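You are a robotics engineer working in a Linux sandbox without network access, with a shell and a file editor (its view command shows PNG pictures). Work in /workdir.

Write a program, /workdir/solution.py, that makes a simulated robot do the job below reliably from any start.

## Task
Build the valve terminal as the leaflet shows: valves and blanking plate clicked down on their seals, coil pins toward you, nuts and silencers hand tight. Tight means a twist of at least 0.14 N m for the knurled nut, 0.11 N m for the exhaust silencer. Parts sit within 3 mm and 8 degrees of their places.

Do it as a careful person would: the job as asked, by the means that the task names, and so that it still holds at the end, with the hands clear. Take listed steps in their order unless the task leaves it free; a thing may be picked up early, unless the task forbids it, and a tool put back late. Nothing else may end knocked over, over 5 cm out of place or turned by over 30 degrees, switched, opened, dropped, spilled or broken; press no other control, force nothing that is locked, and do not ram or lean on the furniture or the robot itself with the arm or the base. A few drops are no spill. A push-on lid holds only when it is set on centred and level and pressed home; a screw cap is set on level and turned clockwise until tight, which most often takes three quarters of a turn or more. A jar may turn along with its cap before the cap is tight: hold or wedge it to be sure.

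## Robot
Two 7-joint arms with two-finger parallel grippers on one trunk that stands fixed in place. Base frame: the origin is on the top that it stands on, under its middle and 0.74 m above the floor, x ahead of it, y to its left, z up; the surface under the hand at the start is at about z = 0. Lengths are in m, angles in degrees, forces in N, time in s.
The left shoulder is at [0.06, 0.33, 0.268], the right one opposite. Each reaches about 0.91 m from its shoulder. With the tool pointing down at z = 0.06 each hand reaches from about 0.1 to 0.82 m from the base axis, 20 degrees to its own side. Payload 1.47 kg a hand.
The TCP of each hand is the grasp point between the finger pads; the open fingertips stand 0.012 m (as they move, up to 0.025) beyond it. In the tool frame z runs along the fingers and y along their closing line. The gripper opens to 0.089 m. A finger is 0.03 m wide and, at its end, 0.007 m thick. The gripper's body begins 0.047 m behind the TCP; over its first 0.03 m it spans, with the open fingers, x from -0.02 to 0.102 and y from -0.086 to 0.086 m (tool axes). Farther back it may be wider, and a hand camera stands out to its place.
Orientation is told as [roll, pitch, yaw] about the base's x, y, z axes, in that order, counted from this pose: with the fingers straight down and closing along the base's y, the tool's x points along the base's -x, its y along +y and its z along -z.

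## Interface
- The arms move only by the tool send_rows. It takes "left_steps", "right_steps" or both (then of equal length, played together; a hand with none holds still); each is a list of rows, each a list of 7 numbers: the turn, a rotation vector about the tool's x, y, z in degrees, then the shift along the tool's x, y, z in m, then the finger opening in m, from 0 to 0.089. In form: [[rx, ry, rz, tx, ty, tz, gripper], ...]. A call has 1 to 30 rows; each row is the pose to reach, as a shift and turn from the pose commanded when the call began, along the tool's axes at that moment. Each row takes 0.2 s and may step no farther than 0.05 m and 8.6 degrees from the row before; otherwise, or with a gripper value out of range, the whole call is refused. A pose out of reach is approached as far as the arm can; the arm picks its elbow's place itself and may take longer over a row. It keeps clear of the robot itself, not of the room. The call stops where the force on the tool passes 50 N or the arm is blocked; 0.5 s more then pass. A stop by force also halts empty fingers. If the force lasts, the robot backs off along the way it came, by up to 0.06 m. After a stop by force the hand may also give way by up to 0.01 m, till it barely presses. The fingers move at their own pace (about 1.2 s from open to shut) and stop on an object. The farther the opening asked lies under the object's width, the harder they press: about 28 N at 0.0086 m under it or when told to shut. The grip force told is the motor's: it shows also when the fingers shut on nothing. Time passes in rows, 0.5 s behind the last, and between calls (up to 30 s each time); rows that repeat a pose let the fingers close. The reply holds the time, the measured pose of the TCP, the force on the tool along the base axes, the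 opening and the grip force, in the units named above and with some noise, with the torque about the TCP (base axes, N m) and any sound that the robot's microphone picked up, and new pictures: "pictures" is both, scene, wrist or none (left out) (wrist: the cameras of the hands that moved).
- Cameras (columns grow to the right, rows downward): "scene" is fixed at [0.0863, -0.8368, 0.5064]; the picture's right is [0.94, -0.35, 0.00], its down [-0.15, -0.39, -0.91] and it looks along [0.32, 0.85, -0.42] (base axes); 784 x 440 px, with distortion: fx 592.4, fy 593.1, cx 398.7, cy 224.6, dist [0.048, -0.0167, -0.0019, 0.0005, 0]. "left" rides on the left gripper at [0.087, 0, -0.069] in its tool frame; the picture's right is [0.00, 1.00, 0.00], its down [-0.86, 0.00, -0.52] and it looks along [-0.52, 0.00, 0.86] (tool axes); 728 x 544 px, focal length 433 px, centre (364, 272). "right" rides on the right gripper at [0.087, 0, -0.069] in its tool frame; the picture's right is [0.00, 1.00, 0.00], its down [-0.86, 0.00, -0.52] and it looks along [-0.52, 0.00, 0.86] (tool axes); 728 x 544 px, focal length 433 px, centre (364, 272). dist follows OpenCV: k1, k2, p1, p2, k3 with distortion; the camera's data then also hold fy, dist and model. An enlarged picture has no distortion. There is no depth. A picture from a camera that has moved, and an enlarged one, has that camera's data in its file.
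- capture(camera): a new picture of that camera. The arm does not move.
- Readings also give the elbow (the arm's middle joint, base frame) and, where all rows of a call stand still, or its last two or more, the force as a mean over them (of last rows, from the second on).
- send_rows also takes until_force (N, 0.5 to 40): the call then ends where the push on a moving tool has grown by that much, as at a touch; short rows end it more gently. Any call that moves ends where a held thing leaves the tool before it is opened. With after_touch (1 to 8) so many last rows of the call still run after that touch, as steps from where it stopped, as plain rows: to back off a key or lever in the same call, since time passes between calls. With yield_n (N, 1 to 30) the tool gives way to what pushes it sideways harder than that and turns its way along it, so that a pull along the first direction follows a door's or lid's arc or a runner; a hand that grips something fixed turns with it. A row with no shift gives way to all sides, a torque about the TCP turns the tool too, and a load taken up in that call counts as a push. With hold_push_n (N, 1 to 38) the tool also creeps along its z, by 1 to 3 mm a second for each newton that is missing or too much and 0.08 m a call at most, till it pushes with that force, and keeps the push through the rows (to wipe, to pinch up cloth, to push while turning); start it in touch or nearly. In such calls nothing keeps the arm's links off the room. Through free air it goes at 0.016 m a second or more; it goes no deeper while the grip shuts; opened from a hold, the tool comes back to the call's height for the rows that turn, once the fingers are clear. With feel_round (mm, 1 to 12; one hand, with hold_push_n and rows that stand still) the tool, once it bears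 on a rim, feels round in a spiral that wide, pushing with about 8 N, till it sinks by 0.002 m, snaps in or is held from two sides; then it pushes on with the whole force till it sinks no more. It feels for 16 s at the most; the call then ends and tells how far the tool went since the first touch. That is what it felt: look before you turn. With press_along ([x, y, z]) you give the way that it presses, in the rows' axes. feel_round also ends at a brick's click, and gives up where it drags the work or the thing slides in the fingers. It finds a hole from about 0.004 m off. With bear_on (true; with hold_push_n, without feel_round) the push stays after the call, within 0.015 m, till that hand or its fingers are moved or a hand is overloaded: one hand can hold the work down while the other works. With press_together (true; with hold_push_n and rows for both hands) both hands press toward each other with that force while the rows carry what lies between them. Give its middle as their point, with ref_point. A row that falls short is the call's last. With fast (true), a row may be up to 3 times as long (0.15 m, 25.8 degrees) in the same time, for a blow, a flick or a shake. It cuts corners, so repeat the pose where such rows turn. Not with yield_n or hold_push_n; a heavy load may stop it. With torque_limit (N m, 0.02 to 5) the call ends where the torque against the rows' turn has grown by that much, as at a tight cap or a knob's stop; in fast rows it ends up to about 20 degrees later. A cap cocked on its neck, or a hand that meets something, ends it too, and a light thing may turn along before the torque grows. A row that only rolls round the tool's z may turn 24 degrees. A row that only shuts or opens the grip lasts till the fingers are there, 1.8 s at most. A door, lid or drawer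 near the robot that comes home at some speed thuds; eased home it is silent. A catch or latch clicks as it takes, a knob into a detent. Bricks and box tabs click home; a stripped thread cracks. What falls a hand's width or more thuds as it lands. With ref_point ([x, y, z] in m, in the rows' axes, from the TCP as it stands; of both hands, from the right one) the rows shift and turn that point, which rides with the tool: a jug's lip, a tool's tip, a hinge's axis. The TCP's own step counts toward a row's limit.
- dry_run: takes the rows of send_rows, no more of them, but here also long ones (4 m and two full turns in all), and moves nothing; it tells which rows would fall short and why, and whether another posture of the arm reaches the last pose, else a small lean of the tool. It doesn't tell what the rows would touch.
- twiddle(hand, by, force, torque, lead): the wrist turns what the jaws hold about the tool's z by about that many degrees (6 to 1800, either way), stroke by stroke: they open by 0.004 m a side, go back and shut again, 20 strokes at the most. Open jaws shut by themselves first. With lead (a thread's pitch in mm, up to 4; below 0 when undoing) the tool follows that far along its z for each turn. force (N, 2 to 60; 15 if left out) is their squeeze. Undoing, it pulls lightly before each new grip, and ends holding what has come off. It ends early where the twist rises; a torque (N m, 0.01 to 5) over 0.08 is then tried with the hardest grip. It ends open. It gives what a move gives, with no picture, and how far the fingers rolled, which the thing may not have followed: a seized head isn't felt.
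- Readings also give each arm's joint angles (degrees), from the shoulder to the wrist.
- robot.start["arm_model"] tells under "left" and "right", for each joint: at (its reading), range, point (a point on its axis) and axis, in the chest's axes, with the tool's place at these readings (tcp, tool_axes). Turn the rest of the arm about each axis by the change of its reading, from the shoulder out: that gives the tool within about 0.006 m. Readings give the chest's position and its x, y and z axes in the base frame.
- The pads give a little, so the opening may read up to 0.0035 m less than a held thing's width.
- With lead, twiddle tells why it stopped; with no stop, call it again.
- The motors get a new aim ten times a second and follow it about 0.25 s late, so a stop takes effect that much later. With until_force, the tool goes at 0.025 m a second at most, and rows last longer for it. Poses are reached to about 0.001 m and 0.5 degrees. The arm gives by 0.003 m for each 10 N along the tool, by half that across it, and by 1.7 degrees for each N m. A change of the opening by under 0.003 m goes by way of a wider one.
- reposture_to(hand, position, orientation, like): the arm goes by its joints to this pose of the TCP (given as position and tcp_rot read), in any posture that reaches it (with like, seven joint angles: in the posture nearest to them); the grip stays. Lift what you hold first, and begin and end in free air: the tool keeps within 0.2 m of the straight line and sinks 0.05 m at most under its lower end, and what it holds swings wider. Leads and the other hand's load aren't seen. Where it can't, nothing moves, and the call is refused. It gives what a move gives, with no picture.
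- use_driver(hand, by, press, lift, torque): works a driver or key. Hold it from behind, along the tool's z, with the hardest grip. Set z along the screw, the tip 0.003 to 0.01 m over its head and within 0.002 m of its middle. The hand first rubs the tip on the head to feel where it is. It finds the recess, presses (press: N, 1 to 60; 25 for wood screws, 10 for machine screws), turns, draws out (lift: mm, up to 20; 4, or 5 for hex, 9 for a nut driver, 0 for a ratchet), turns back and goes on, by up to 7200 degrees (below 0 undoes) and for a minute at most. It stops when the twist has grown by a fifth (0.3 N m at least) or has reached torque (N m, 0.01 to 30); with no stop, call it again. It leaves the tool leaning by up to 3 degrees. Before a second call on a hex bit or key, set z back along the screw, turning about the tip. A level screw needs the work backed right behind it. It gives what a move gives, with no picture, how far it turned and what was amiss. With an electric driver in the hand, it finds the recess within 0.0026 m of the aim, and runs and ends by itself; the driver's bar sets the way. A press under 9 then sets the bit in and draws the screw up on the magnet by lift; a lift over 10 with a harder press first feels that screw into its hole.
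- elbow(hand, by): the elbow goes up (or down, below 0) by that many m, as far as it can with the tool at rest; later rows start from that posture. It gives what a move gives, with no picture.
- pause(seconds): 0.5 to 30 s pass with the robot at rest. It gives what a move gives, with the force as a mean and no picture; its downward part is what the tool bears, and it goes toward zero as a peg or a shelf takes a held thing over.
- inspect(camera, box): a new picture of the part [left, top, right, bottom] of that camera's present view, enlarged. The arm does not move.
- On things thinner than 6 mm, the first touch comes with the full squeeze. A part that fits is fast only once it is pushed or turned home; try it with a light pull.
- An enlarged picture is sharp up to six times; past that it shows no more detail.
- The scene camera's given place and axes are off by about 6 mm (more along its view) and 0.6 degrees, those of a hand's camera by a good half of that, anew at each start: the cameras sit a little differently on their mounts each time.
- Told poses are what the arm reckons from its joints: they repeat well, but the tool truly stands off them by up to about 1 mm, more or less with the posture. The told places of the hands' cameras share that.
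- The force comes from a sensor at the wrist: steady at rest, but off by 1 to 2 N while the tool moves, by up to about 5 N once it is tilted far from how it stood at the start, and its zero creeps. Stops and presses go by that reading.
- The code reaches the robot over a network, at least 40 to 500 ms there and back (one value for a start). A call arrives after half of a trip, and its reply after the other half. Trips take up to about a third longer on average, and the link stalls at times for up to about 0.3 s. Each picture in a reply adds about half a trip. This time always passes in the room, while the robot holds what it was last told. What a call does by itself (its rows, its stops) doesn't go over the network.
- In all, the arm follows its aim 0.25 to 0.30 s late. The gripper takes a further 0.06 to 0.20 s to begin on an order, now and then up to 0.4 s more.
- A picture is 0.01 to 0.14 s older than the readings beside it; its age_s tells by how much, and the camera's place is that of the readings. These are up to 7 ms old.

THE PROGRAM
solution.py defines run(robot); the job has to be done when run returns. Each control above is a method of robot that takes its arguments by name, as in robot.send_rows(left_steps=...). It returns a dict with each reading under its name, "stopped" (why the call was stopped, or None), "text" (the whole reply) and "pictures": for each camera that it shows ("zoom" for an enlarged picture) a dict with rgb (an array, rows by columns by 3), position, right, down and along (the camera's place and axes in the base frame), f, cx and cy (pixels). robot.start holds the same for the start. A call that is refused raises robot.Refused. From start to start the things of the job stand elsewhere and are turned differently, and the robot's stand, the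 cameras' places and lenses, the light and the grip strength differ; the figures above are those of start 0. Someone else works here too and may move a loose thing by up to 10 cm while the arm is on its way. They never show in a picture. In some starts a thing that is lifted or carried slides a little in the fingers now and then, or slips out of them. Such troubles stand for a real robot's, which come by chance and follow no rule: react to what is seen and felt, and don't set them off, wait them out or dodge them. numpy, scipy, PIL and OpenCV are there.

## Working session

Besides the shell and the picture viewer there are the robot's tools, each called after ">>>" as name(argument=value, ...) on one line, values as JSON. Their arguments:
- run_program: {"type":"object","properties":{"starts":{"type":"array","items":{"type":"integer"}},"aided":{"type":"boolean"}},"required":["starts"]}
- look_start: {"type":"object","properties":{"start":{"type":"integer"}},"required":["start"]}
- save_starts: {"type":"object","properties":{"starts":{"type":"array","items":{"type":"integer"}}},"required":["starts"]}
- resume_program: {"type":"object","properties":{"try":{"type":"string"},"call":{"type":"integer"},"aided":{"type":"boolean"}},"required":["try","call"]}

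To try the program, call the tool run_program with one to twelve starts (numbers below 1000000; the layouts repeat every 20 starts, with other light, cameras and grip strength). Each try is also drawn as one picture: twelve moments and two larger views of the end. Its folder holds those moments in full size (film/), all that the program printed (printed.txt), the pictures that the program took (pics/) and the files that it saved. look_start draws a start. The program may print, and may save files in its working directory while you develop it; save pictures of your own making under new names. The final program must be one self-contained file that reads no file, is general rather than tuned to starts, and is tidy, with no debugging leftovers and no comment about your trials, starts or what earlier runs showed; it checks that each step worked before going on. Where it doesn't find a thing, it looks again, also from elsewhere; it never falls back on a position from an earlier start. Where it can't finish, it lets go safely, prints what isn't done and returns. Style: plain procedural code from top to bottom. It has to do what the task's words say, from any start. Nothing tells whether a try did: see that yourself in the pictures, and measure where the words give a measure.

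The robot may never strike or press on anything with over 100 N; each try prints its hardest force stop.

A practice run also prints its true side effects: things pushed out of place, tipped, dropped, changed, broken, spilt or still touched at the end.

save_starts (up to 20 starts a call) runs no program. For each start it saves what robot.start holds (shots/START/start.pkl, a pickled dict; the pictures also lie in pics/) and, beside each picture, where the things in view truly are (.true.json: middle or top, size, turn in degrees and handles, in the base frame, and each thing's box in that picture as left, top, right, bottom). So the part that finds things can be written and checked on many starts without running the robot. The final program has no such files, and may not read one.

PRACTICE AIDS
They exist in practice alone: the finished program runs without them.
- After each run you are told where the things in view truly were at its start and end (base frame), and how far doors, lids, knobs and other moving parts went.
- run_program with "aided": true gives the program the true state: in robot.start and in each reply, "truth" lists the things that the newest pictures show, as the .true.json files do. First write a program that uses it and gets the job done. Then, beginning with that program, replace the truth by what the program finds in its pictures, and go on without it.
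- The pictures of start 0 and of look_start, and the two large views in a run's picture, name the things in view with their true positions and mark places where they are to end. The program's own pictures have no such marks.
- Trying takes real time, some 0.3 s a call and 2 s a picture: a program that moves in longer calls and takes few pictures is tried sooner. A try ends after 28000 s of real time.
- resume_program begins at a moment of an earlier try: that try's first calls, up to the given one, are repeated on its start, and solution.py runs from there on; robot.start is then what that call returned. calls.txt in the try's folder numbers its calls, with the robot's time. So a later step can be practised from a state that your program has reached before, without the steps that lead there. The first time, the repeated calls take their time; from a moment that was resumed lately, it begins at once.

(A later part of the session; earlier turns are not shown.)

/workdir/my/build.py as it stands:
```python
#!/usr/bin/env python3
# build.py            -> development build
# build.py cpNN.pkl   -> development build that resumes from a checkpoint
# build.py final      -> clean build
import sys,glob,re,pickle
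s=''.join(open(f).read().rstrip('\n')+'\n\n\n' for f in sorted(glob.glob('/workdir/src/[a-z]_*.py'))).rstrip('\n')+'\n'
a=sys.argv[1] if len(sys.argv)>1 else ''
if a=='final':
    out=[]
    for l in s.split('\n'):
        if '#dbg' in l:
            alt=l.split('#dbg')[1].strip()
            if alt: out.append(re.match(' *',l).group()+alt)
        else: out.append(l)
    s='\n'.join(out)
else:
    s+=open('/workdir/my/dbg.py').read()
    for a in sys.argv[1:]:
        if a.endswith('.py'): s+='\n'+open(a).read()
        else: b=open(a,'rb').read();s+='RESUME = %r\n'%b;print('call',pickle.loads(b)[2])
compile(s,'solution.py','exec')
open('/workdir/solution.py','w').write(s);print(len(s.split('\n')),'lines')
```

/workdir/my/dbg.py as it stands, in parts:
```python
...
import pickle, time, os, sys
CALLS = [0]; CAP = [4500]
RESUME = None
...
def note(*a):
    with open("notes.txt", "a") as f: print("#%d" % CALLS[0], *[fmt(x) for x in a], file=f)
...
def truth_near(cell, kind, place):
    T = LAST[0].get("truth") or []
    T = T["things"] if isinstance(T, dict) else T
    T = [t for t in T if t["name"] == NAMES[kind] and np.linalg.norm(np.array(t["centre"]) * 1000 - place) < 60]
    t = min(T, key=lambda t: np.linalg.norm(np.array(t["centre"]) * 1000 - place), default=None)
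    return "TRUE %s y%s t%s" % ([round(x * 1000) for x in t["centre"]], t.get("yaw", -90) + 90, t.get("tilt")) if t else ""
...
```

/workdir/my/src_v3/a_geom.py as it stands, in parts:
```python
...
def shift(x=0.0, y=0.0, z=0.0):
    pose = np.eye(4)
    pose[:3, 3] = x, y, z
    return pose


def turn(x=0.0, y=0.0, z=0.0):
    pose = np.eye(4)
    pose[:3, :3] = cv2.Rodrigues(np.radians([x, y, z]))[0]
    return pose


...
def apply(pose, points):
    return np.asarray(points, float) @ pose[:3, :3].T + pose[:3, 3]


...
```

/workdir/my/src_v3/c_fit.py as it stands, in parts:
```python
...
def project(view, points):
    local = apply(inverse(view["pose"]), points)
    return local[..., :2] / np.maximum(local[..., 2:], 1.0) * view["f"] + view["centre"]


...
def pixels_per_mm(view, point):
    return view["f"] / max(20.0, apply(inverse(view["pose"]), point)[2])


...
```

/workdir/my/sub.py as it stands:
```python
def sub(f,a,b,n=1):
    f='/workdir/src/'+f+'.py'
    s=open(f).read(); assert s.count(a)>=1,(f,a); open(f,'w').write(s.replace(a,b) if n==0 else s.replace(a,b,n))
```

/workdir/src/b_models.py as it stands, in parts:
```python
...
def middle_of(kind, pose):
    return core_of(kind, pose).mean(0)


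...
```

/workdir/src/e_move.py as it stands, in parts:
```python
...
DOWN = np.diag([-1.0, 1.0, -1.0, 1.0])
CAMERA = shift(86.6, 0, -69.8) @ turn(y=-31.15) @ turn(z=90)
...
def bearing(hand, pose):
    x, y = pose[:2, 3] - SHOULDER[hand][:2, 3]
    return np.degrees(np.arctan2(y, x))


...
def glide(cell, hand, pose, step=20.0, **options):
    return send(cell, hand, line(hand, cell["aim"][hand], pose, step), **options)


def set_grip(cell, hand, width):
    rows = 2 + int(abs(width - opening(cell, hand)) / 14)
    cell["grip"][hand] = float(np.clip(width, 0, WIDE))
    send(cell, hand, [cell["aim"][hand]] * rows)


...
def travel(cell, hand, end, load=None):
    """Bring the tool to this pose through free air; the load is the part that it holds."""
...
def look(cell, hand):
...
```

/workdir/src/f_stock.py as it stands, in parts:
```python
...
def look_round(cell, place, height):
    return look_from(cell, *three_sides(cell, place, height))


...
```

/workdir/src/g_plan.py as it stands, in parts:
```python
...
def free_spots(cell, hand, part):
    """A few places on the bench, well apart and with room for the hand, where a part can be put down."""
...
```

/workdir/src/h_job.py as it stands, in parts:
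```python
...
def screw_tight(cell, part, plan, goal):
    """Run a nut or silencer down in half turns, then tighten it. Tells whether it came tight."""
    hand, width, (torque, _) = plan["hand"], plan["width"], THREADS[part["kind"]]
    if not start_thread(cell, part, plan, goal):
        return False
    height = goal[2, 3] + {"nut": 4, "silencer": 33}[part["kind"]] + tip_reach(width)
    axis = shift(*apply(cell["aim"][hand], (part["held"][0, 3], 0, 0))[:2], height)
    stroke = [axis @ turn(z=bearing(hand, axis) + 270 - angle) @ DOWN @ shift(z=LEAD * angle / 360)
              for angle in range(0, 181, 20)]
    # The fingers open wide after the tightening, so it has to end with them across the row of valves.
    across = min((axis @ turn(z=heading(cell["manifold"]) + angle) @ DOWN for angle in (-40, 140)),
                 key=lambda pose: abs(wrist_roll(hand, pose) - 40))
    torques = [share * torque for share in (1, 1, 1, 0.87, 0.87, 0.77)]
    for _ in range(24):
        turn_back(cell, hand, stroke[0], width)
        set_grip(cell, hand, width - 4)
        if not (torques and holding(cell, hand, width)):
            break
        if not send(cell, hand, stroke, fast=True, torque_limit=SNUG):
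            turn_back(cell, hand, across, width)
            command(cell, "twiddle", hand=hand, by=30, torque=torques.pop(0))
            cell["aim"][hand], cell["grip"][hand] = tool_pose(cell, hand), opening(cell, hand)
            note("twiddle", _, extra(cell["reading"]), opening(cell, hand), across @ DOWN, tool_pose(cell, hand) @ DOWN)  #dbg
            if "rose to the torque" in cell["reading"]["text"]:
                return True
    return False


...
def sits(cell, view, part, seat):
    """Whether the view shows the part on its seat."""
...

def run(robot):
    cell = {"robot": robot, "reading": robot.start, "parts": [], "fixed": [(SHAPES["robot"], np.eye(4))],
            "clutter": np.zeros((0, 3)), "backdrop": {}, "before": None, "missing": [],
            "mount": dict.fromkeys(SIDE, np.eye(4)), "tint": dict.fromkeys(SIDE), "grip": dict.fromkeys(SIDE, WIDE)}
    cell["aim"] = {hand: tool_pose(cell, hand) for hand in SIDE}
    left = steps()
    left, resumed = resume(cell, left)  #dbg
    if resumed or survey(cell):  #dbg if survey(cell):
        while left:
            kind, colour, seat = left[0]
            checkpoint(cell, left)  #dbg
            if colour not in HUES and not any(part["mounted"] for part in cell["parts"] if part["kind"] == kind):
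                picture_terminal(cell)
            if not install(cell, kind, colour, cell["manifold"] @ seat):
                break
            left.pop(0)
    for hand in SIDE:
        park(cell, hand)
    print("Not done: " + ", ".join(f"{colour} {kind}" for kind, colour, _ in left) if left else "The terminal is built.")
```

```bash
cd /workdir && sed -i 's/for angle in (-40, 140)/for angle in (-55, 125)/' src/h_job.py && cat > my/x3.py <<'E'
from PIL import Image
_deliver = deliver; N = [0]; IMS = []
def deliver(cell, part, plan):
    if part["kind"] == "seal" and part["pose"][2, 3] > 5:
        h = plan["hand"]; spot = free_spots(cell, h, part)[0]
        p = spot @ shift(z=110) @ turn(z=bearing(h, spot) + 180) @ DOWN
        travel(cell, h, p, part); cands = [p @ turn(y=a) for a in (100, -100)]
        q = max(cands, key=lambda q: (q @ CAMERA)[2, 3]); glide(cell, h, q)
        set_grip(cell, h, 70); glide(cell, h, p); return False
    return _deliver(cell, part, plan)
_approach = approach
def approach(cell, part, plan):
    take = _approach(cell, part, plan)
    if part["kind"] == "seal" and part["pose"][2, 3] < 5:
        v = look(cell, plan["hand"]); c = middle_of("seal", part["pose"]); u = project(v, c); s = 36 * pixels_per_mm(v, c)
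        try:
            q = cell["robot"].inspect(camera=plan["hand"], box=[int(u[0] - s), max(0, int(u[1] - .75 * s)), int(u[0] + s), int(u[1] + .75 * s)])["pictures"]["zoom"]["rgb"]
            q = cv2.resize(np.asarray(q, np.uint8), (480, 360)); cv2.putText(q, truth_near(cell, "seal", c), (5, 20), 0, .6, (255, 255, 0)); IMS.append(q)
            Image.fromarray(np.hstack(IMS)).save("seals.png")
        except Exception as e: print(e)
    return take
_steps = steps
def steps():
    s = _steps()
    return [s[i] for i in (0, 1, 2, 5, 6, 7)]
E
python3 my/build.py runs/015_start40/cp00.pkl my/x3.py
```

```text
call 31
1806 lines
```

>>> resume_program(try="015_start40", call=31, aided=true)

```text
start 40: the program ran to its end; ended at 1041 s after 470 calls; force stops 0; side effects: none; picture: runs/023_start40/film.png
truly, at the start (base frame, m): seal plate middle [0.22, 0.094, 0.012], turned -90.0 degrees; solenoid coil middle [0.407, -0.164, 0.014], turned -32.0 degrees; seal plate middle [0.22, 0.032, 0.012], turned -90.0 degrees; solenoid coil middle [0.283, -0.281, 0.014], turned 153.0 degrees; seal plate middle [0.22, -0.03, 0.012], turned -90.0 degrees; seal plate middle [0.22, -0.092, 0.012], turned -90.0 degrees; solenoid coil middle [0.099, -0.237, 0.014], turned 2.0 degrees; seal plate middle [0.22, -0.154, 0.012], turned -90.0 degrees; solenoid coil middle [0.356, -0.233, 0.014], turned 1.0 degrees; switching valve middle [0.408, 0.185, 0.033], turned 59.0 degrees; knurled nut middle [0.137, -0.051, 0.006], turned -52.0 degrees; switching valve middle [0.21, 0.366, 0.033], turned -127.0 degrees; knurled nut middle [0.129, -0.163, 0.006], turned -179.0 degrees; blanking plate middle [0.323, 0.176, 0.009], turned 35.0 degrees; switching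 valve middle [0.489, 0.241, 0.033], turned -108.0 degrees; knurled nut middle [0.456, 0.106, 0.006], turned 89.0 degrees
truly, at the end (base frame, m): solenoid coil middle [0.407, -0.164, 0.014], turned -32.0 degrees; seal plate middle [0.215, 0.237, 0.002], turned -69.0 degrees; solenoid coil middle [0.283, -0.282, 0.014], turned 152.0 degrees; seal plate middle [0.34, -0.03, 0.032], turned 90.0 degrees; solenoid coil middle [0.099, -0.237, 0.014], turned 2.0 degrees; seal plate middle [0.476, 0.345, 0.002], turned 3.0 degrees; solenoid coil middle [0.356, -0.233, 0.014], turned 1.0 degrees; switching valve middle [0.34, 0.042, 0.069], turned -90.0 degrees; knurled nut middle [0.137, -0.051, 0.006], turned -52.0 degrees; switching valve middle [0.34, 0.005, 0.068], turned -90.0 degrees; knurled nut middle [0.129, -0.163, 0.006], turned -179.0 degrees; blanking plate middle [0.34, -0.03, 0.044], turned -90.0 degrees; switching valve middle [0.49, 0.243, 0.033], turned -113.0 degrees; knurled nut middle [0.456, 0.106, 0.006], turned 89.0 degrees; switching valve middle [0.079, 0.178, 0.033], turned 109.0 degrees; knurled nut middle [0.17, -0.178, 0.006], turned -179.0 degrees
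The terminal is built.
```

```bash
cd /workdir; d=$(ls -d runs/023*); grep -E "=====|examined|sits|heard|plan|askew" $d/notes.txt | cut -c1-190
```

```text
#32 ===== 14 seal orange t 47.6 real 1
#33 plan right direct 0.37 w 48 <220.5 31.7 10.3 y177> <220.5 31.7 30.1 y-93> <340.6 41.6 49.8 y-90> <340.6 41.6 30.0 y180> 4.5
#43    > heard: thud
#63 examined seal [217.1 238.7 4.0] 0.74 <215.8 238.3 -0.0 y20> TRUE [215, 237, 2] y21.0 t0
#65 plan right direct 1.4 w 48 <220.5 95.0 10.3 y-0> <220.5 95.0 30.1 y-90> <340.6 41.6 49.8 y-90> <340.6 41.6 30.0 y-0> 4.5
#75    > the right forearm leant on something, up to 10 N | heard: thud
#91 examined seal [450.5 -66.6 12.0] 0.22 <457.7 -58.6 10.3 y123> TRUE [451, -67, 15] y-63.0 t90
#91 askew 0.55 <453.2 -66.0 14.8 y52 l90>
#92 plan right direct 3.3 w 48 <221.1 -29.0 10.3 y-0> <221.1 -20.0 30.1 y-90> <340.6 50.6 49.8 y-90> <340.6 41.6 30.0 y-0> 4.5
#118 examined seal [435.0 28.7 4.0] 0.73 <435.0 28.4 -0.0 y130> TRUE [435, 28, 2] y130.0 t180
#119 plan right direct 3.5 w 48 <435.0 28.4 -0.0 y130> <435.0 28.4 23.9 y-140> <340.6 41.6 53.9 y-90> <340.6 41.6 30.0 y180> 4.5
#137 sits 0.99 1.0 [0.32 0.09 -0.29] [1.3 -0.18 0.00] TRUE [340, 42, 32] y180.0 t180
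#137 ===== 15 seal orange t 287.7 real 375
#138 plan right rough 52.4 w 6.2 <449.0 -68.1 14.8 y52 l90> <450.8 -66.9 32.7 y-60>
#163 examined seal [468.0 -28.7 4.0] 0.74 <468.6 -28.7 -0.0 y161> TRUE [468, -29, 2] y-19.0 t0
#163 askew 0.74 <468.6 -28.7 4.5 y-19 l179>
#166 plan right direct 8.6 w 30 <468.6 -28.7 -0.0 y161> <468.6 -28.7 25.9 y-19> <340.6 5.6 55.9 y180> <340.6 5.6 30.0 y-0> 4.5
#184 sits 0.98 1.0 [0.23 -0.40 -0.37] [-0.05 -0.80 0.29] TRUE [340, 6, 32] y180.0 t0
#184 ===== 16 seal orange t 394.1 real 549
#185 plan right direct 0.35 w 48 <221.4 -91.8 10.3 y0> <221.4 -91.8 30.1 y-90> <340.5 -30.4 49.8 y-90> <340.5 -30.4 30.0 y-0> 4.5
#195    > the right forearm leant on something, up to 17 N | heard: thud | hardest press of base, trunk or arm so far: 58 N
#211 examined seal [454.5 -68.6 12.0] 0.23 <463.2 -63.7 10.3 y122> TRUE [454, -69, 15] y212.0 t90
#211 askew 0.54 <456.5 -67.2 14.9 y-78 l90>
#212 plan right rough 52.2 w 5.4 <452.8 -69.4 14.9 y-78 l90> <454.7 -68.3 32.7 y-60>
#221    > the right forearm leant on something, up to 12 N | heard: thud | hardest press of base, trunk or arm so far: 58 N
#237 examined seal [506.5 -14.6 28.0] 0.47 <516.0 -18.8 -0.0 y24> TRUE [505, -15, 25] y20.0 t58
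#237 askew 0.66 <507.2 -14.6 23.2 y19 l58>
#240 plan left direct 1.4 w 48 <220.8 -142.4 10.3 y0> <220.8 -142.4 30.1 y90> <340.5 -30.4 49.8 y90> <340.5 -30.4 30.0 y-0> 4.5
#250    > heard: thud | hardest press of base, trunk or arm so far: 58 N
#266 examined seal [476.2 344.0 4.0] 0.75 <476.0 343.8 -0.0 y93> TRUE [476, 345, 2] y93.0 t0
#268 plan left rough 88.5 w 40.1 <507.2 -14.6 23.2 y19 l58> <496.4 -9.6 54.4 y-0>
#288 examined seal [481.6 -25.7 4.0] 0.75 <481.7 -25.6 -0.0 y0> TRUE [482, -24, 2] y0.0 t0
#288 askew 0.00 <481.8 -25.6 4.8 y-180 l180>
#289 plan left direct 10.1 w 30 <481.7 -25.6 -0.0 y0> <481.7 -25.6 25.9 y0> <340.5 -30.4 55.9 y180> <340.5 -30.4 30.0 y180> 4.5
#307 sits 0.98 1.0 [-0.01 -0.78 -0.22] [0.14 -0.19 0.08] TRUE [340, -30, 32] y180.0 t0
#307 ===== 17 blank grey t 669.3 real 933
#314 plan left direct 0.44 w 50 <323.2 174.9 0.0 y124> <323.2 174.9 25.8 y-146> <340.5 -30.4 60.2 y90> <340.5 -30.4 34.4 y-0> 0
#332    > heard: snap | hardest press of base, trunk or arm so far: 58 N
#336 sits 0.83 1.0 [-0.10 0.32 -0.19] [0.16 0.25 -0.36] TRUE [340, -30, 44] y0.0 t0
#336 ===== 18 valve yellow t 709.4 real 1001
#337 plan left direct 0.42 w 50 <407.5 183.9 -0.0 y149> <407.5 183.9 27.8 y-121> <340.6 41.6 62.2 y90> <340.6 41.6 34.4 y-0> 0
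#345    > heard: thud | hardest press of base, trunk or arm so far: 58 N | stopped in row 10 (left hand): the held thing left the tool; the commanded pose is now the measured one
#360 examined valve [444.3 194.9 28.0] 0.54 <422.5 189.6 15.0 y117 l90> TRUE [452, 206, 15] y-64.0 t90
#361 plan left put down 24.8 w 50 <422.5 189.6 15.0 y117 l90> <438.6 197.7 24.8 y-153> <392.4 296.5 28.0 y-127 l60> <392.1 296.1 7.5 y143 l30> 0
#379 plan left direct 1.3 w 50 <390.9 294.5 0.0 y143> <390.9 294.5 27.8 y-127> <340.6 41.6 62.2 y90> <340.6 41.6 34.4 y-0> 0
#391    > heard: snap | hardest press of base, trunk or arm so far: 58 N
#395 sits 0.86 1.0 [-0.46 0.43 -0.12] [-1.2 0.06 0.23] TRUE [340, 42, 69] y0.0 t1
#395 ===== 19 valve green t 815.5 real 1170
#396 plan left put down 24.3 w 50 <210.7 367.9 0.0 y-37> <213.7 371.8 28.0 y-127 l30> <394.0 273.3 28.0 y-130 l30> <390.9 269.5 0.0 y-40> 0
#412 plan left direct 0.54 w 50 <390.9 269.5 0.0 y-40> <390.9 269.5 27.8 y50> <340.6 5.6 62.2 y90> <340.6 5.6 34.4 y-0> 0
#420    > heard: thud | hardest press of base, trunk or arm so far: 58 N | stopped in row 11 (left hand): the held thing left the tool; the commanded pose is now the measured one
#435 examined valve [380.7 156.0 28.0] 0.33 <396.2 164.6 15.0 y-49 l90> TRUE [391, 161, 15] y135.0 t90
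#435 askew 0.32 <366.0 138.9 15.3 y-10 l89>
#436 plan left put down 24.9 w 50 <396.2 164.6 15.0 y-49 l90> <382.7 152.8 24.8 y41> <391.9 292.2 28.0 y113 l60> <391.7 292.6 7.5 y23 l30> 0
#452 plan left direct 0.07 w 50 <390.9 294.5 0.0 y23> <390.9 294.5 27.8 y113> <340.6 5.6 62.2 y90> <340.6 5.6 34.4 y-0> 0
#466 examined valve [392.5 225.5 28.0] 0.32 <412.2 212.9 15.0 y44 l90> TRUE [389, 238, 15] y224.0 t90
#466 askew 0.33 <412.2 212.9 15.1 y76 l90>
#467 plan left put down 30.1 w 50 <412.2 212.9 15.0 y44 l90> <393.2 232.7 31.3 y134 l30> <365.0 370.8 39.4 y128 l30> <364.8 371.1 7.5 y38 l30> 0
#483 plan left direct 0.06 w 50 <366.0 369.5 0.0 y38> <366.0 369.5 27.8 y128> <340.6 5.6 62.2 y90> <340.6 5.6 34.4 y-0> 0
#496    > the left tool went since the first touch: [-0.0001, -0.0001, -0.0031] | heard: snap | hardest press of base, trunk or arm so far: 58 N | stopped in row 3 (left hand): it sank and b
#500 sits 0.85 1.0 [0.03 -0.55 -0.15] [-0.28 0.25 0.09] TRUE [340, 5, 68] y0.0 t0
```

View /workdir/runs/023_start40/seals.png

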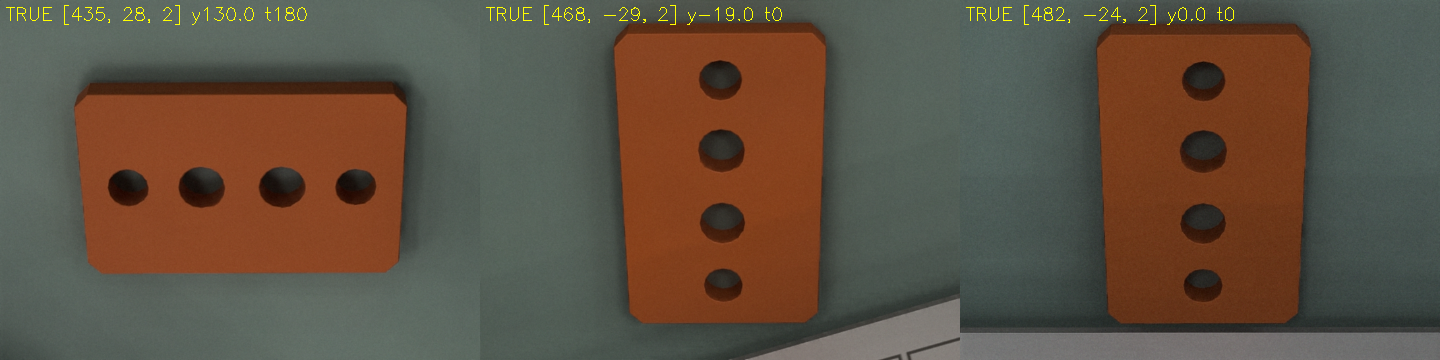

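```bash
cd /workdir && grep -l "leant\|hardest press" runs/01[2-8]*/notes.txt; python3 - <<'E'
exec(open('/workdir/my/sub.py').read())
H='h_job'
sub(H,'''def run(robot):''','''def out_of_place(cell):
    """The mounted parts that a last look round doesn't show on their seats. The seals are covered by now."""
    views = [view for y in (-70, 70) for view in look_round(cell, apply(cell["manifold"], (0, y, 0)), 190)]
    return [(part["kind"], part["colour"], part["pose"]) for part in cell["parts"]
            if part["kind"] != "seal" and not any(sits(cell, view, part, part["pose"]) for view in views)]


def run(robot):''')
sub(H,'''            left.pop(0)
''','''            left.pop(0)
        note("LAST LOOK")  #dbg
        left = left or out_of_place(cell)
''')
E
cat src/c_fit.py | sed -n 75,190p; python3 my/build.py
```

```text
                hull = cv2.convexHull(np.round(project(view, points)).astype(np.int32))
                cv2.fillConvexPoly(mask, hull, 1)
                cv2.polylines(mask, [hull], True, 1, max(1, round(2 * margin * pixels_per_mm(view, points.mean(0)))))
    return mask > 0


def visible_edges(view, shape, pose, others=()):
    """The shape's edge points and their tangents, in its own frame, that this view can see."""
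    edges = shape["edges"]
    eye = view["pose"][:3, 3]
    local_eye = apply(inverse(pose), eye)
    rays = unit(local_eye - edges[:, :3])
    one, other = (edges[:, 6:9] * rays).sum(1), (edges[:, 9:12] * rays).sum(1)
    edges = edges[((one > 0) != (other > 0)) | ((np.minimum(one, other) > 0.12) & (edges[:, 12] > 0))]
    edges = edges[~hidden(edges[:, :3] + 0.1 * (edges[:, 6:9] + edges[:, 9:12]), local_eye, shape["planes"])]
    points = apply(pose, edges[:, :3])
    keep = in_sight(view, project(view, points))
    for other_shape, other_pose in others:
        back = inverse(other_pose)
        keep[keep] = ~hidden(apply(back, points[keep]), apply(back, eye), other_shape["planes"])
    return edges[keep, :3], edges[keep, 3:6]


def project_edges(view, points, tangents):
    pixels = project(view, points)
    along = unit(project(view, points + 0.1 * tangents) - pixels)
    return pixels, np.stack([along[..., 1], -along[..., 0]], -1)


def match_edges(view, points, tangents, reach):
    """For each edge point the picture's edge within reach (mm): its place, normal and weight."""
    scale = pixels_per_mm(view, points.mean(0))
    pixels, normals = project_edges(view, points, tangents)
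    span = max(2.5, reach * scale)
    steps = np.linspace(-span, span, 31)
    line = pixels[:, None] + steps[:, None] * normals[:, None]
    strength = edge_strength(view, scale * 0.2, line, normals[:, None])
    before, middle, after = strength[:, :-2], strength[:, 1:-1], strength[:, 2:]
    merit = (middle >= before) * (middle > after) * middle / (middle + 0.12)
    best = (merit * np.exp(-(steps[1:-1] / span) ** 2)).argmax(1)
    pick = np.arange(len(points)), best
    bend = before[pick] - 2 * middle[pick] + after[pick]
    fine = np.clip(0.5 * (before[pick] - after[pick]) / np.minimum(bend, -1e-6), -0.5, 0.5)
    offset = steps[best + 1] + fine * (steps[1] - steps[0])
    return pixels + offset[:, None] * normals, normals / scale, merit[pick] * (middle[pick] > 0.03)


def moved(pose, pivot, change):
    """The pose after a shift and a turn, told in the pivot's frame."""
    return pivot @ shift(*change[:3]) @ turn(*change[3:]) @ inverse(pivot) @ pose


def refine(views, shape, pose, freedom, reaches=(2.5, 1.5, 0.8), others=(), axes=None):
    """Pull the shape onto the edges in the views. Gives the pose and the share of edges that fit.

    freedom tells how far it may be off: three shifts and three turns, along the axes given.
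    """
    pivot = np.eye(4) if axes is None else axes.copy()
    pivot[:3, 3] = apply(pose, shape["corners"].mean(0))
    change, share = np.zeros(6), 0.0
    for reach in reaches:
        now = moved(pose, pivot, change * freedom)
        matches = []
        for view in views:
            points, tangents = visible_edges(view, shape, now, others)
            if len(points) >= 15:
                found = match_edges(view, apply(now, points), tangents @ now[:3, :3].T, reach)
                matches.append((view, points, *found))
        if not matches:
            return pose, 0.0
        weights = np.concatenate([match[4] for match in matches])
        grain = np.concatenate([np.linalg.norm(match[3], axis=1) for match in matches])

        def gaps(trial):
            at = moved(pose, pivot, trial * freedom)
            return np.concatenate([((project(view, apply(at, points)) - places) * normals).sum(1)
                                   for view, points, places, normals, _ in matches])

        for _ in range(3):
            gap = gaps(change)
            slopes = np.stack([(gaps(change + 0.01 * step) - gap) / 0.01 for step in np.eye(6)], 1)
            trust = 3 * weights / (1 + (gap / np.maximum(0.3 * reach, 0.5 * grain)) ** 2)
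            change -= np.linalg.solve(slopes.T * trust @ slopes + np.eye(6), slopes.T * trust @ gap + change)
        share = np.mean((weights > 0) & (np.abs(gaps(change)) < np.maximum(0.6, grain)))
    return moved(pose, pivot, change * freedom), share


def sweep(views, shape, pose, offsets, blur, others=()):
    """The best of these shifts of the pose, with its score, on edges blurred by so many mm."""
    scores, count = np.zeros(len(offsets)), 10
    for view in views:
        points, tangents = visible_edges(view, shape, pose, others)
        if len(points) >= 15:
            thin = slice(None, None, len(points) // 150 + 1)
            points, tangents = apply(pose, points[thin]), tangents[thin] @ pose[:3, :3].T
            strength = edge_strength(view, blur * pixels_per_mm(view, pose[:3, 3]),
                                     *project_edges(view, points + offsets[:, None], tangents))
            scores += (strength / (strength + 0.12)).sum(1)
            count += len(points)
    return scores.max() / count, shift(*offsets[scores.argmax()]) @ pose


def lattice(reach, step, axes=((1, 0, 0), (0, 1, 0))):
    steps = np.arange(-reach, reach + step / 2, step)
    return np.array(list(itertools.product(steps, steps))) @ np.array(axes, float)


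def from_above(view, image, z, corner, size, step):
    """The image laid out on the level plane at height z: rows run along x, columns along y."""
    xs, ys = np.meshgrid(*(corner[i] + np.arange(0, size[i], step) for i in (0, 1)), indexing="ij")
    pixels = project(view, np.stack([xs, ys, np.full_like(xs, z)], -1))
    return cv2.remap(image, pixels.astype(np.float32), None, cv2.INTER_LINEAR)


1788 lines
```

```bash
cd /workdir && sed -i 's/CAP = \[4500\]/CAP = [7500]/' my/dbg.py && python3 my/build.py; df -h /workdir | tail -1; free -m | head -2; ps aux --sort=-rss | head -5 | cut -c1-150
```

```text
1788 lines
/dev/vda        252G  4.4G   77G   6% /
               total        used        free      shared  buff/cache   available
Mem:            3984         325        3615          13         281        3659
USER       PID %CPU %MEM    VSZ   RSS TTY      STAT START   TIME COMMAND
root         1  0.4  0.3  65588 13696 ?        S<Ll 13:12   2:39 /process_api --firecracker-init --addr 0.0.0.0:2024 --max-ws-buffer-size 32768 --bloc
agent    29402  0.0  0.1   7112  4208 ?        R    23:39   0:00 ps aux --sort=-rss
agent      443  0.0  0.0   6224  3656 ?        Ss   13:12   0:00 bash /dev/fd/3
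```

>>> run_program(starts=[43,44,47,48,50,54,56,58])

```text
start 43: the program ran to its end; ended at 1389 s after 665 calls; force stops 0; side effects: none; picture: runs/024_start43/film.png
truly, at the start (base frame, m): seal plate middle [0.293, 0.12, 0.012], turned -85.0 degrees; solenoid coil middle [0.439, -0.119, 0.014], turned -21.0 degrees; seal plate middle [0.298, 0.058, 0.012], turned -85.0 degrees; solenoid coil middle [0.586, -0.293, 0.014], turned 155.0 degrees; seal plate middle [0.304, -0.004, 0.012], turned -85.0 degrees; seal plate middle [0.309, -0.066, 0.012], turned -85.0 degrees; solenoid coil middle [0.299, -0.283, 0.014], turned 104.0 degrees; seal plate middle [0.314, -0.127, 0.012], turned -85.0 degrees; solenoid coil middle [0.485, -0.058, 0.014], turned -175.0 degrees; switching valve middle [0.394, 0.256, 0.033], turned 155.0 degrees; knurled nut middle [0.394, 0.314, 0.006], turned -39.0 degrees; switching valve middle [0.467, 0.26, 0.033], turned 112.0 degrees; knurled nut middle [0.495, 0.084, 0.006], turned 88.0 degrees; blanking plate middle [0.331, 0.337, 0.009], turned -63.0 degrees; switching valve middle [0.528, 0.328, 0.033], turned -169.0 degrees; knurled nut middle [0.238, 0.084, 0.006], turned 166.0 degrees
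truly, at the end (base frame, m): seal plate middle [0.39, -0.051, 0.032], turned -90.0 degrees; solenoid coil middle [0.396, 0.056, 0.078], turned -91.0 degrees; solenoid coil middle [0.397, -0.052, 0.078], turned -90.0 degrees; solenoid coil middle [0.395, -0.016, 0.078], turned -92.0 degrees; solenoid coil middle [0.396, 0.092, 0.078], turned -91.0 degrees; switching valve middle [0.39, 0.092, 0.068], turned -92.0 degrees; knurled nut middle [0.399, -0.052, 0.097], turned -101.0 degrees; switching valve middle [0.39, 0.056, 0.068], turned -92.0 degrees; knurled nut middle [0.398, 0.092, 0.097], turned 62.0 degrees; blanking plate middle [0.39, 0.02, 0.044], turned -89.0 degrees; switching valve middle [0.39, -0.016, 0.068], turned -92.0 degrees; knurled nut middle [0.399, -0.016, 0.097], turned 170.0 degrees; switching valve middle [0.39, -0.052, 0.068], turned -92.0 degrees; knurled nut middle [0.399, 0.056, 0.097], turned 104.0 degrees; exhaust silencer middle [0.39, -0.102, 0.046], turned 55.0 degrees; exhaust silencer middle [0.39, 0.142, 0.046], turned 79.0 degrees
The terminal is built.

start 44: the program ran to its end; ended at 2017 s after 994 calls; force stops 0; side effects: none; picture: runs/024_start44/film.png
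truly, at the start (base frame, m): seal plate middle [0.274, 0.134, 0.012], turned -89.0 degrees; solenoid coil middle [0.462, -0.056, 0.014], turned -59.0 degrees; seal plate middle [0.275, 0.072, 0.012], turned -89.0 degrees; seal plate middle [0.276, 0.01, 0.012], turned -89.0 degrees; seal plate middle [0.277, -0.052, 0.012], turned -89.0 degrees; solenoid coil middle [0.152, 0.01, 0.014], turned 40.0 degrees; seal plate middle [0.278, -0.114, 0.012], turned -89.0 degrees; solenoid coil middle [0.561, -0.243, 0.014], turned -49.0 degrees; switching valve middle [0.41, 0.258, 0.033], turned -98.0 degrees; knurled nut middle [0.447, 0.194, 0.006], turned -166.0 degrees; switching valve middle [0.37, 0.36, 0.033], turned -14.0 degrees; knurled nut middle [0.329, 0.135, 0.006], turned -38.0 degrees; blanking plate middle [0.487, 0.065, 0.009], turned -71.0 degrees; switching valve middle [0.284, 0.386, 0.033], turned 175.0 degrees; knurled nut middle [0.463, -0.127, 0.006], turned -141.0 degrees; switching valve middle [0.237, 0.295, 0.033], turned -77.0 degrees
truly, at the end (base frame, m): solenoid coil middle [0.396, 0.092, 0.078], turned -92.0 degrees; seal plate middle [0.39, 0.092, 0.032], turned -90.0 degrees; solenoid coil middle [0.397, -0.052, 0.078], turned -92.0 degrees; solenoid coil middle [0.397, 0.056, 0.078], turned -93.0 degrees; solenoid coil middle [0.396, -0.015, 0.078], turned -92.0 degrees; switching valve middle [0.39, 0.092, 0.068], turned -92.0 degrees; knurled nut middle [0.399, 0.092, 0.097], turned 169.0 degrees; switching valve middle [0.39, 0.056, 0.068], turned -92.0 degrees; knurled nut middle [0.4, -0.052, 0.097], turned 70.0 degrees; blanking plate middle [0.39, 0.02, 0.044], turned -90.0 degrees; switching valve middle [0.39, -0.016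, 0.068], turned -92.0 degrees; knurled nut middle [0.4, 0.056, 0.097], turned -101.0 degrees; switching valve middle [0.39, -0.052, 0.068], turned -92.0 degrees; knurled nut middle [0.398, -0.016, 0.097], turned 145.0 degrees; exhaust silencer middle [0.39, 0.142, 0.046], turned 56.0 degrees; exhaust silencer middle [0.39, -0.102, 0.046], turned 110.0 degrees
The terminal is built.

start 47: the program ran to its end; ended at 1614 s after 708 calls; force stops 0; side effects: none; picture: runs/024_start47/film.png
truly, at the start (base frame, m): seal plate middle [0.27, 0.094, 0.012], turned -90.0 degrees; solenoid coil middle [0.319, -0.214, 0.014], turned 4.0 degrees; seal plate middle [0.27, 0.032, 0.012], turned -90.0 degrees; solenoid coil middle [0.33, -0.017, 0.014], turned -82.0 degrees; seal plate middle [0.27, -0.03, 0.012], turned -90.0 degrees; seal plate middle [0.27, -0.092, 0.012], turned -90.0 degrees; seal plate middle [0.27, -0.154, 0.012], turned -90.0 degrees; solenoid coil middle [0.479, -0.078, 0.014], turned 93.0 degrees; switching valve middle [0.444, 0.232, 0.033], turned 16.0 degrees; knurled nut middle [0.477, 0.118, 0.006], turned 49.0 degrees; switching valve middle [0.475, 0.019, 0.033], turned 147.0 degrees; knurled nut middle [0.268, 0.177, 0.006], turned -8.0 degrees; blanking plate middle [0.132, 0.219, 0.009], turned 89.0 degrees; switching valve middle [0.202, 0.025, 0.033], turned -48.0 degrees; switching valve middle [0.17, 0.149, 0.033], turned 126.0 degrees; knurled nut middle [0.477, -0.172, 0.006], turned 9.0 degrees
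truly, at the end (base frame, m): seal plate middle [0.39, -0.102, 0.032], turned -90.0 degrees; solenoid coil middle [0.396, -0.066, 0.078], turned -91.0 degrees; seal plate middle [0.39, 0.042, 0.032], turned -90.0 degrees; solenoid coil middle [0.397, 0.042, 0.078], turned -93.0 degrees; seal plate middle [0.39, 0.007, 0.032], turned -90.0 degrees; seal plate middle [0.39, -0.03, 0.032], turned -90.0 degrees; solenoid coil middle [0.396, -0.102, 0.078], turned -91.0 degrees; solenoid coil middle [0.396, 0.005, 0.078], turned -89.0 degrees; switching valve middle [0.39, 0.042, 0.068], turned -92.0 degrees; knurled nut middle [0.399, 0.042, 0.097], turned 13.0 degrees; switching valve middle [0.39, 0.006, 0.068], turned -92.0 degrees; knurled nut middle [0.399, -0.066, 0.097], turned -57.0 degrees; blanking plate middle [0.39, -0.03, 0.044], turned 90.0 degrees; switching valve middle [0.39, -0.066, 0.068], turned -92.0 degrees; knurled nut middle [0.399, -0.102, 0.097], turned 147.0 degrees; switching valve middle [0.39, -0.102, 0.068], turned -92.0 degrees
The terminal is built.

start 48: the program ran to its end; ended at 1550 s after 751 calls; force stops 0; side effects: none; picture: runs/024_start48/film.png
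truly, at the start (base frame, m): seal plate middle [0.242, 0.097, 0.012], turned -85.0 degrees; solenoid coil middle [0.31, -0.314, 0.014], turned 64.0 degrees; seal plate middle [0.247, 0.035, 0.012], turned -85.0 degrees; solenoid coil middle [0.35, -0.218, 0.014], turned 16.0 degrees; seal plate middle [0.253, -0.027, 0.012], turned -85.0 degrees; seal plate middle [0.258, -0.088, 0.012], turned -85.0 degrees; solenoid coil middle [0.192, -0.122, 0.014], turned 7.0 degrees; seal plate middle [0.264, -0.15, 0.012], turned -85.0 degrees; solenoid coil middle [0.48, -0.115, 0.014], turned -45.0 degrees; knurled nut middle [0.276, 0.25, 0.006], turned -67.0 degrees; switching valve middle [0.424, 0.284, 0.033], turned 111.0 degrees; knurled nut middle [0.349, 0.193, 0.006], turned 38.0 degrees; blanking plate middle [0.339, 0.272, 0.009], turned -85.0 degrees; switching valve middle [0.185, 0.062, 0.033], turned -3.0 degrees; knurled nut middle [0.464, -0.006, 0.006], turned 158.0 degrees; switching valve middle [0.35, 0.417, 0.033], turned 49.0 degrees
truly, at the end (base frame, m): seal plate middle [0.39, 0.093, 0.032], turned -90.0 degrees; solenoid coil middle [0.397, -0.052, 0.078], turned -90.0 degrees; seal plate middle [0.39, 0.056, 0.032], turned -91.0 degrees; solenoid coil middle [0.397, -0.016, 0.078], turned -92.0 degrees; seal plate middle [0.39, 0.02, 0.032], turned -90.0 degrees; seal plate middle [0.39, -0.015, 0.032], turned -90.0 degrees; solenoid coil middle [0.396, 0.056, 0.078], turned -92.0 degrees; seal plate middle [0.39, -0.051, 0.032], turned -90.0 degrees; solenoid coil middle [0.396, 0.092, 0.078], turned -91.0 degrees; switching valve middle [0.39, 0.092, 0.068], turned -92.0 degrees; knurled nut middle [0.4, -0.016, 0.097], turned -117.0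 degrees; switching valve middle [0.39, 0.056, 0.068], turned -92.0 degrees; knurled nut middle [0.399, 0.092, 0.097], turned 20.0 degrees; blanking plate middle [0.39, 0.02, 0.044], turned -90.0 degrees; switching valve middle [0.39, -0.016, 0.068], turned -92.0 degrees; knurled nut middle [0.399, 0.056, 0.097], turned -104.0 degrees
The terminal is built.

start 50: the program ran to its end; ended at 1369 s after 705 calls; force stops 0; side effects: none; picture: runs/024_start50/film.png
truly, at the start (base frame, m): seal plate middle [0.251, 0.172, 0.012], turned -92.0 degrees; solenoid coil middle [0.32, -0.126, 0.014], turned -159.0 degrees; seal plate middle [0.248, 0.11, 0.012], turned -92.0 degrees; solenoid coil middle [0.404, -0.278, 0.014], turned 122.0 degrees; seal plate middle [0.246, 0.048, 0.012], turned -92.0 degrees; seal plate middle [0.243, -0.014, 0.012], turned -92.0 degrees; solenoid coil middle [0.248, -0.192, 0.014], turned -75.0 degrees; seal plate middle [0.241, -0.076, 0.012], turned -92.0 degrees; solenoid coil middle [0.536, -0.298, 0.014], turned 98.0 degrees; switching valve middle [0.502, 0.394, 0.033], turned 116.0 degrees; knurled nut middle [0.359, -0.199, 0.006], turned -123.0 degrees; switching valve middle [0.425, 0.385, 0.033], turned -109.0 degrees; blanking plate middle [0.326, 0.418, 0.009], turned -173.0 degrees; switching valve middle [0.271, 0.281, 0.033], turned 9.0 degrees; knurled nut middle [0.307, 0.222, 0.006], turned -114.0 degrees; switching valve middle [0.144, 0.135, 0.033], turned -83.0 degrees
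truly, at the end (base frame, m): seal plate middle [0.39, 0.142, 0.032], turned -91.0 degrees; solenoid coil middle [0.396, 0.142, 0.078], turned -94.0 degrees; seal plate middle [0.39, 0.106, 0.032], turned -90.0 degrees; solenoid coil middle [0.395, 0.034, 0.078], turned -93.0 degrees; seal plate middle [0.39, 0.07, 0.032], turned -91.0 degrees; seal plate middle [0.39, 0.034, 0.032], turned -90.0 degrees; solenoid coil middle [0.396, 0.105, 0.078], turned -92.0 degrees; seal plate middle [0.39, -0.002, 0.032], turned -91.0 degrees; solenoid coil middle [0.397, -0.002, 0.078], turned -93.0 degrees; switching valve middle [0.39, 0.142, 0.068], turned -92.0 degrees; knurled nut middle [0.398, 0.034, 0.097], turned -106.0 degrees; switching valve middle [0.39, 0.106, 0.068], turned -92.0 degrees; knurled nut middle [0.399, -0.002, 0.097], turned -176.0 degrees; blanking plate middle [0.39, 0.07, 0.044], turned 90.0 degrees; switching valve middle [0.39, 0.034, 0.068], turned -92.0 degrees; knurled nut middle [0.399, 0.142, 0.097], turned -126.0 degrees
The terminal is built.

start 54: the program ran to its end; ended at 1687 s after 780 calls; force stops 0; side effects: none; picture: runs/024_start54/film.png
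truly, at the start (base frame, m): seal plate middle [0.24, 0.274, 0.012], turned -93.0 degrees; solenoid coil middle [0.305, -0.266, 0.014], turned 62.0 degrees; seal plate middle [0.237, 0.213, 0.012], turned -93.0 degrees; solenoid coil middle [0.333, -0.115, 0.014], turned 156.0 degrees; seal plate middle [0.234, 0.151, 0.012], turned -93.0 degrees; seal plate middle [0.231, 0.089, 0.012], turned -93.0 degrees; solenoid coil middle [0.271, -0.068, 0.014], turned -73.0 degrees; seal plate middle [0.228, 0.027, 0.012], turned -93.0 degrees; solenoid coil middle [0.399, -0.021, 0.014], turned -142.0 degrees; knurled nut middle [0.448, 0.402, 0.006], turned -162.0 degrees; switching valve middle [0.38, 0.377, 0.033], turned 35.0 degrees; knurled nut middle [0.296, 0.365, 0.006], turned -9.0 degrees; blanking plate middle [0.165, 0.242, 0.009], turned 139.0 degrees; switching valve middle [0.412, 0.303, 0.033], turned 105.0 degrees; knurled nut middle [0.11, 0.047, 0.006], turned -58.0 degrees; switching valve middle [0.299, 0.434, 0.033], turned -106.0 degrees
truly, at the end (base frame, m): solenoid coil middle [0.346, 0.048, 0.078], turned -91.0 degrees; seal plate middle [0.34, 0.192, 0.032], turned -90.0 degrees; solenoid coil middle [0.346, 0.083, 0.078], turned -92.0 degrees; solenoid coil middle [0.346, 0.155, 0.078], turned -93.0 degrees; solenoid coil middle [0.348, 0.192, 0.079], turned -91.0 degrees; switching valve middle [0.341, 0.192, 0.069], turned -91.0 degrees; knurled nut middle [0.349, 0.048, 0.097], turned 121.0 degrees; switching valve middle [0.34, 0.156, 0.068], turned -92.0 degrees; knurled nut middle [0.351, 0.193, 0.098], turned -64.0 degrees; blanking plate middle [0.34, 0.12, 0.044], turned -90.0 degrees; switching valve middle [0.34, 0.084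, 0.068], turned -92.0 degrees; knurled nut middle [0.349, 0.156, 0.097], turned 0.0 degrees; switching valve middle [0.34, 0.048, 0.068], turned -92.0 degrees; knurled nut middle [0.349, 0.083, 0.097], turned 12.0 degrees; exhaust silencer middle [0.34, -0.002, 0.046], turned -127.0 degrees; exhaust silencer middle [0.34, 0.242, 0.046], turned -127.0 degrees
The terminal is built.

start 56: the program ran to its end; ended at 1534 s after 718 calls; force stops 0; side effects: none; picture: runs/024_start56/film.png
truly, at the start (base frame, m): seal plate middle [0.272, 0.029, 0.012], turned -93.0 degrees; solenoid coil middle [0.172, -0.094, 0.014], turned 1.0 degrees; seal plate middle [0.268, -0.033, 0.012], turned -93.0 degrees; solenoid coil middle [0.334, -0.433, 0.014], turned -140.0 degrees; seal plate middle [0.264, -0.094, 0.012], turned -93.0 degrees; seal plate middle [0.261, -0.156, 0.012], turned -93.0 degrees; solenoid coil middle [0.335, -0.111, 0.014], turned -177.0 degrees; seal plate middle [0.257, -0.218, 0.012], turned -93.0 degrees; solenoid coil middle [0.376, -0.348, 0.014], turned 142.0 degrees; knurled nut middle [0.393, -0.274, 0.006], turned 47.0 degrees; switching valve middle [0.508, 0.229, 0.033], turned -107.0 degrees; knurled nut middle [0.505, -0.17, 0.006], turned -174.0 degrees; blanking plate middle [0.407, 0.148, 0.009], turned -138.0 degrees; switching valve middle [0.312, 0.115, 0.033], turned 170.0 degrees; knurled nut middle [0.203, -0.194, 0.006], turned -129.0 degrees; switching valve middle [0.298, 0.306, 0.033], turned -159.0 degrees
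truly, at the end (base frame, m): solenoid coil middle [0.395, -0.044, 0.078], turned -91.0 degrees; solenoid coil middle [0.396, -0.152, 0.078], turned -91.0 degrees; seal plate middle [0.39, -0.08, 0.032], turned -90.0 degrees; seal plate middle [0.39, -0.116, 0.032], turned -90.0 degrees; solenoid coil middle [0.396, -0.008, 0.078], turned -92.0 degrees; seal plate middle [0.39, -0.152, 0.032], turned -91.0 degrees; solenoid coil middle [0.396, -0.116, 0.078], turned -93.0 degrees; switching valve middle [0.39, -0.008, 0.068], turned -92.0 degrees; knurled nut middle [0.399, -0.116, 0.097], turned 48.0 degrees; switching valve middle [0.39, -0.044, 0.068], turned -92.0 degrees; knurled nut middle [0.399, -0.044, 0.097], turned -162.0 degrees; blanking plate middle [0.39, -0.08, 0.044], turned -90.0 degrees; switching valve middle [0.39, -0.116, 0.067], turned -92.0 degrees; knurled nut middle [0.399, -0.152, 0.097], turned 4.0 degrees; switching valve middle [0.39, -0.152, 0.068], turned -92.0 degrees; knurled nut middle [0.399, -0.008, 0.097], turned -157.0 degrees
The terminal is built.

start 58: the program ran to its end; ended at 1589 s after 798 calls; force stops 0; side effects: none; picture: runs/024_start58/film.png
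truly, at the start (base frame, m): seal plate middle [0.284, 0.074, 0.012], turned -88.0 degrees; solenoid coil middle [0.173, -0.131, 0.014], turned 80.0 degrees; seal plate middle [0.286, 0.012, 0.012], turned -88.0 degrees; solenoid coil middle [0.337, -0.404, 0.014], turned -37.0 degrees; seal plate middle [0.289, -0.05, 0.012], turned -88.0 degrees; seal plate middle [0.291, -0.112, 0.012], turned -88.0 degrees; solenoid coil middle [0.563, -0.404, 0.014], turned -9.0 degrees; seal plate middle [0.294, -0.174, 0.012], turned -88.0 degrees; solenoid coil middle [0.375, -0.281, 0.014], turned -117.0 degrees; switching valve middle [0.306, 0.171, 0.033], turned -41.0 degrees; knurled nut middle [0.229, -0.022, 0.006], turned -48.0 degrees; switching valve middle [0.422, 0.135, 0.033], turned -35.0 degrees; knurled nut middle [0.552, 0.152, 0.006], turned 40.0 degrees; blanking plate middle [0.386, 0.29, 0.009], turned -162.0 degrees; switching valve middle [0.518, 0.239, 0.033], turned -119.0 degrees; knurled nut middle [0.349, -0.184, 0.006], turned 103.0 degrees
truly, at the end (base frame, m): seal plate middle [0.39, -0.152, 0.032], turned -91.0 degrees; solenoid coil middle [0.4, -0.008, 0.079], turned -91.0 degrees; seal plate middle [0.39, -0.008, 0.032], turned -89.0 degrees; solenoid coil middle [0.396, -0.115, 0.078], turned -92.0 degrees; seal plate middle [0.39, -0.08, 0.032], turned -90.0 degrees; solenoid coil middle [0.396, -0.152, 0.078], turned -95.0 degrees; seal plate middle [0.391, -0.116, 0.032], turned -90.0 degrees; solenoid coil middle [0.396, -0.044, 0.078], turned -91.0 degrees; switching valve middle [0.393, -0.008, 0.07], turned -90.0 degrees; knurled nut middle [0.399, -0.116, 0.097], turned -86.0 degrees; switching valve middle [0.39,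 -0.044, 0.068], turned -92.0 degrees; knurled nut middle [0.399, -0.152, 0.097], turned 71.0 degrees; blanking plate middle [0.39, -0.08, 0.044], turned 90.0 degrees; switching valve middle [0.39, -0.116, 0.067], turned -92.0 degrees; knurled nut middle [0.399, -0.044, 0.097], turned 33.0 degrees; switching valve middle [0.39, -0.152, 0.068], turned -92.0 degrees
The terminal is built.
```

```bash
cd /workdir; python3 my/sum.py $(ls runs | grep ^024)
```

```text
runs/024_start43
  #204 9:valve t345 | P*2 D
runs/024_start44
  #131 5:blank t192 | D SLIP#146 lost-nut ex.42/.46 ex.56/.57 P D*2 aside lost-nut ex.41/.37 ex.49 D
  #325 9:valve t536 | P SLIP#335 ex.49 P D
  #456 13:coil t779 | P D
  #490 14:nut t843 | D SLIP#504 nohold ex.56/.58 D lost-nut ex.56/.58 D*2
  #727 17:nut t1374 | P*2 lost-nut ex.32/.35 ex.00/.00 ex.08/.15 ex.00/.00 ex.36/.39 P*3 D
runs/024_start47
  #126 5:blank t243 | P D
  #172 6:valve t328 | D SLIP#181 ex.59 D
  #487 16:nut t1013 | P D
runs/024_start48
  #123 5:blank t210 | D nohold ex.46 D
  #524 17:nut t1012 | P D
  #595 18:silencer t1182 | D aside ex.57 D
  #684 19:silencer t1399 | P D
runs/024_start50
  #312 14:nut t482 | D nohold ex.53/.55 D
  #532 17:nut t986 | P D
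runs/024_start54
  #105 4:seal t222 | P D
  #138 5:blank t278 | P D
  #183 6:valve t350 | P D
  #604 18:silencer t1281 | P D aside ex.59 D
runs/024_start56
  #194 7:valve t316 | D SLIP#203 ex.50/.54 P D
runs/024_start58
  #134 5:blank t191 | D aside ex.44/.43 D aside ex.43/.44 D
  #648 18:silencer t1245 | D aside ex.53 D
```

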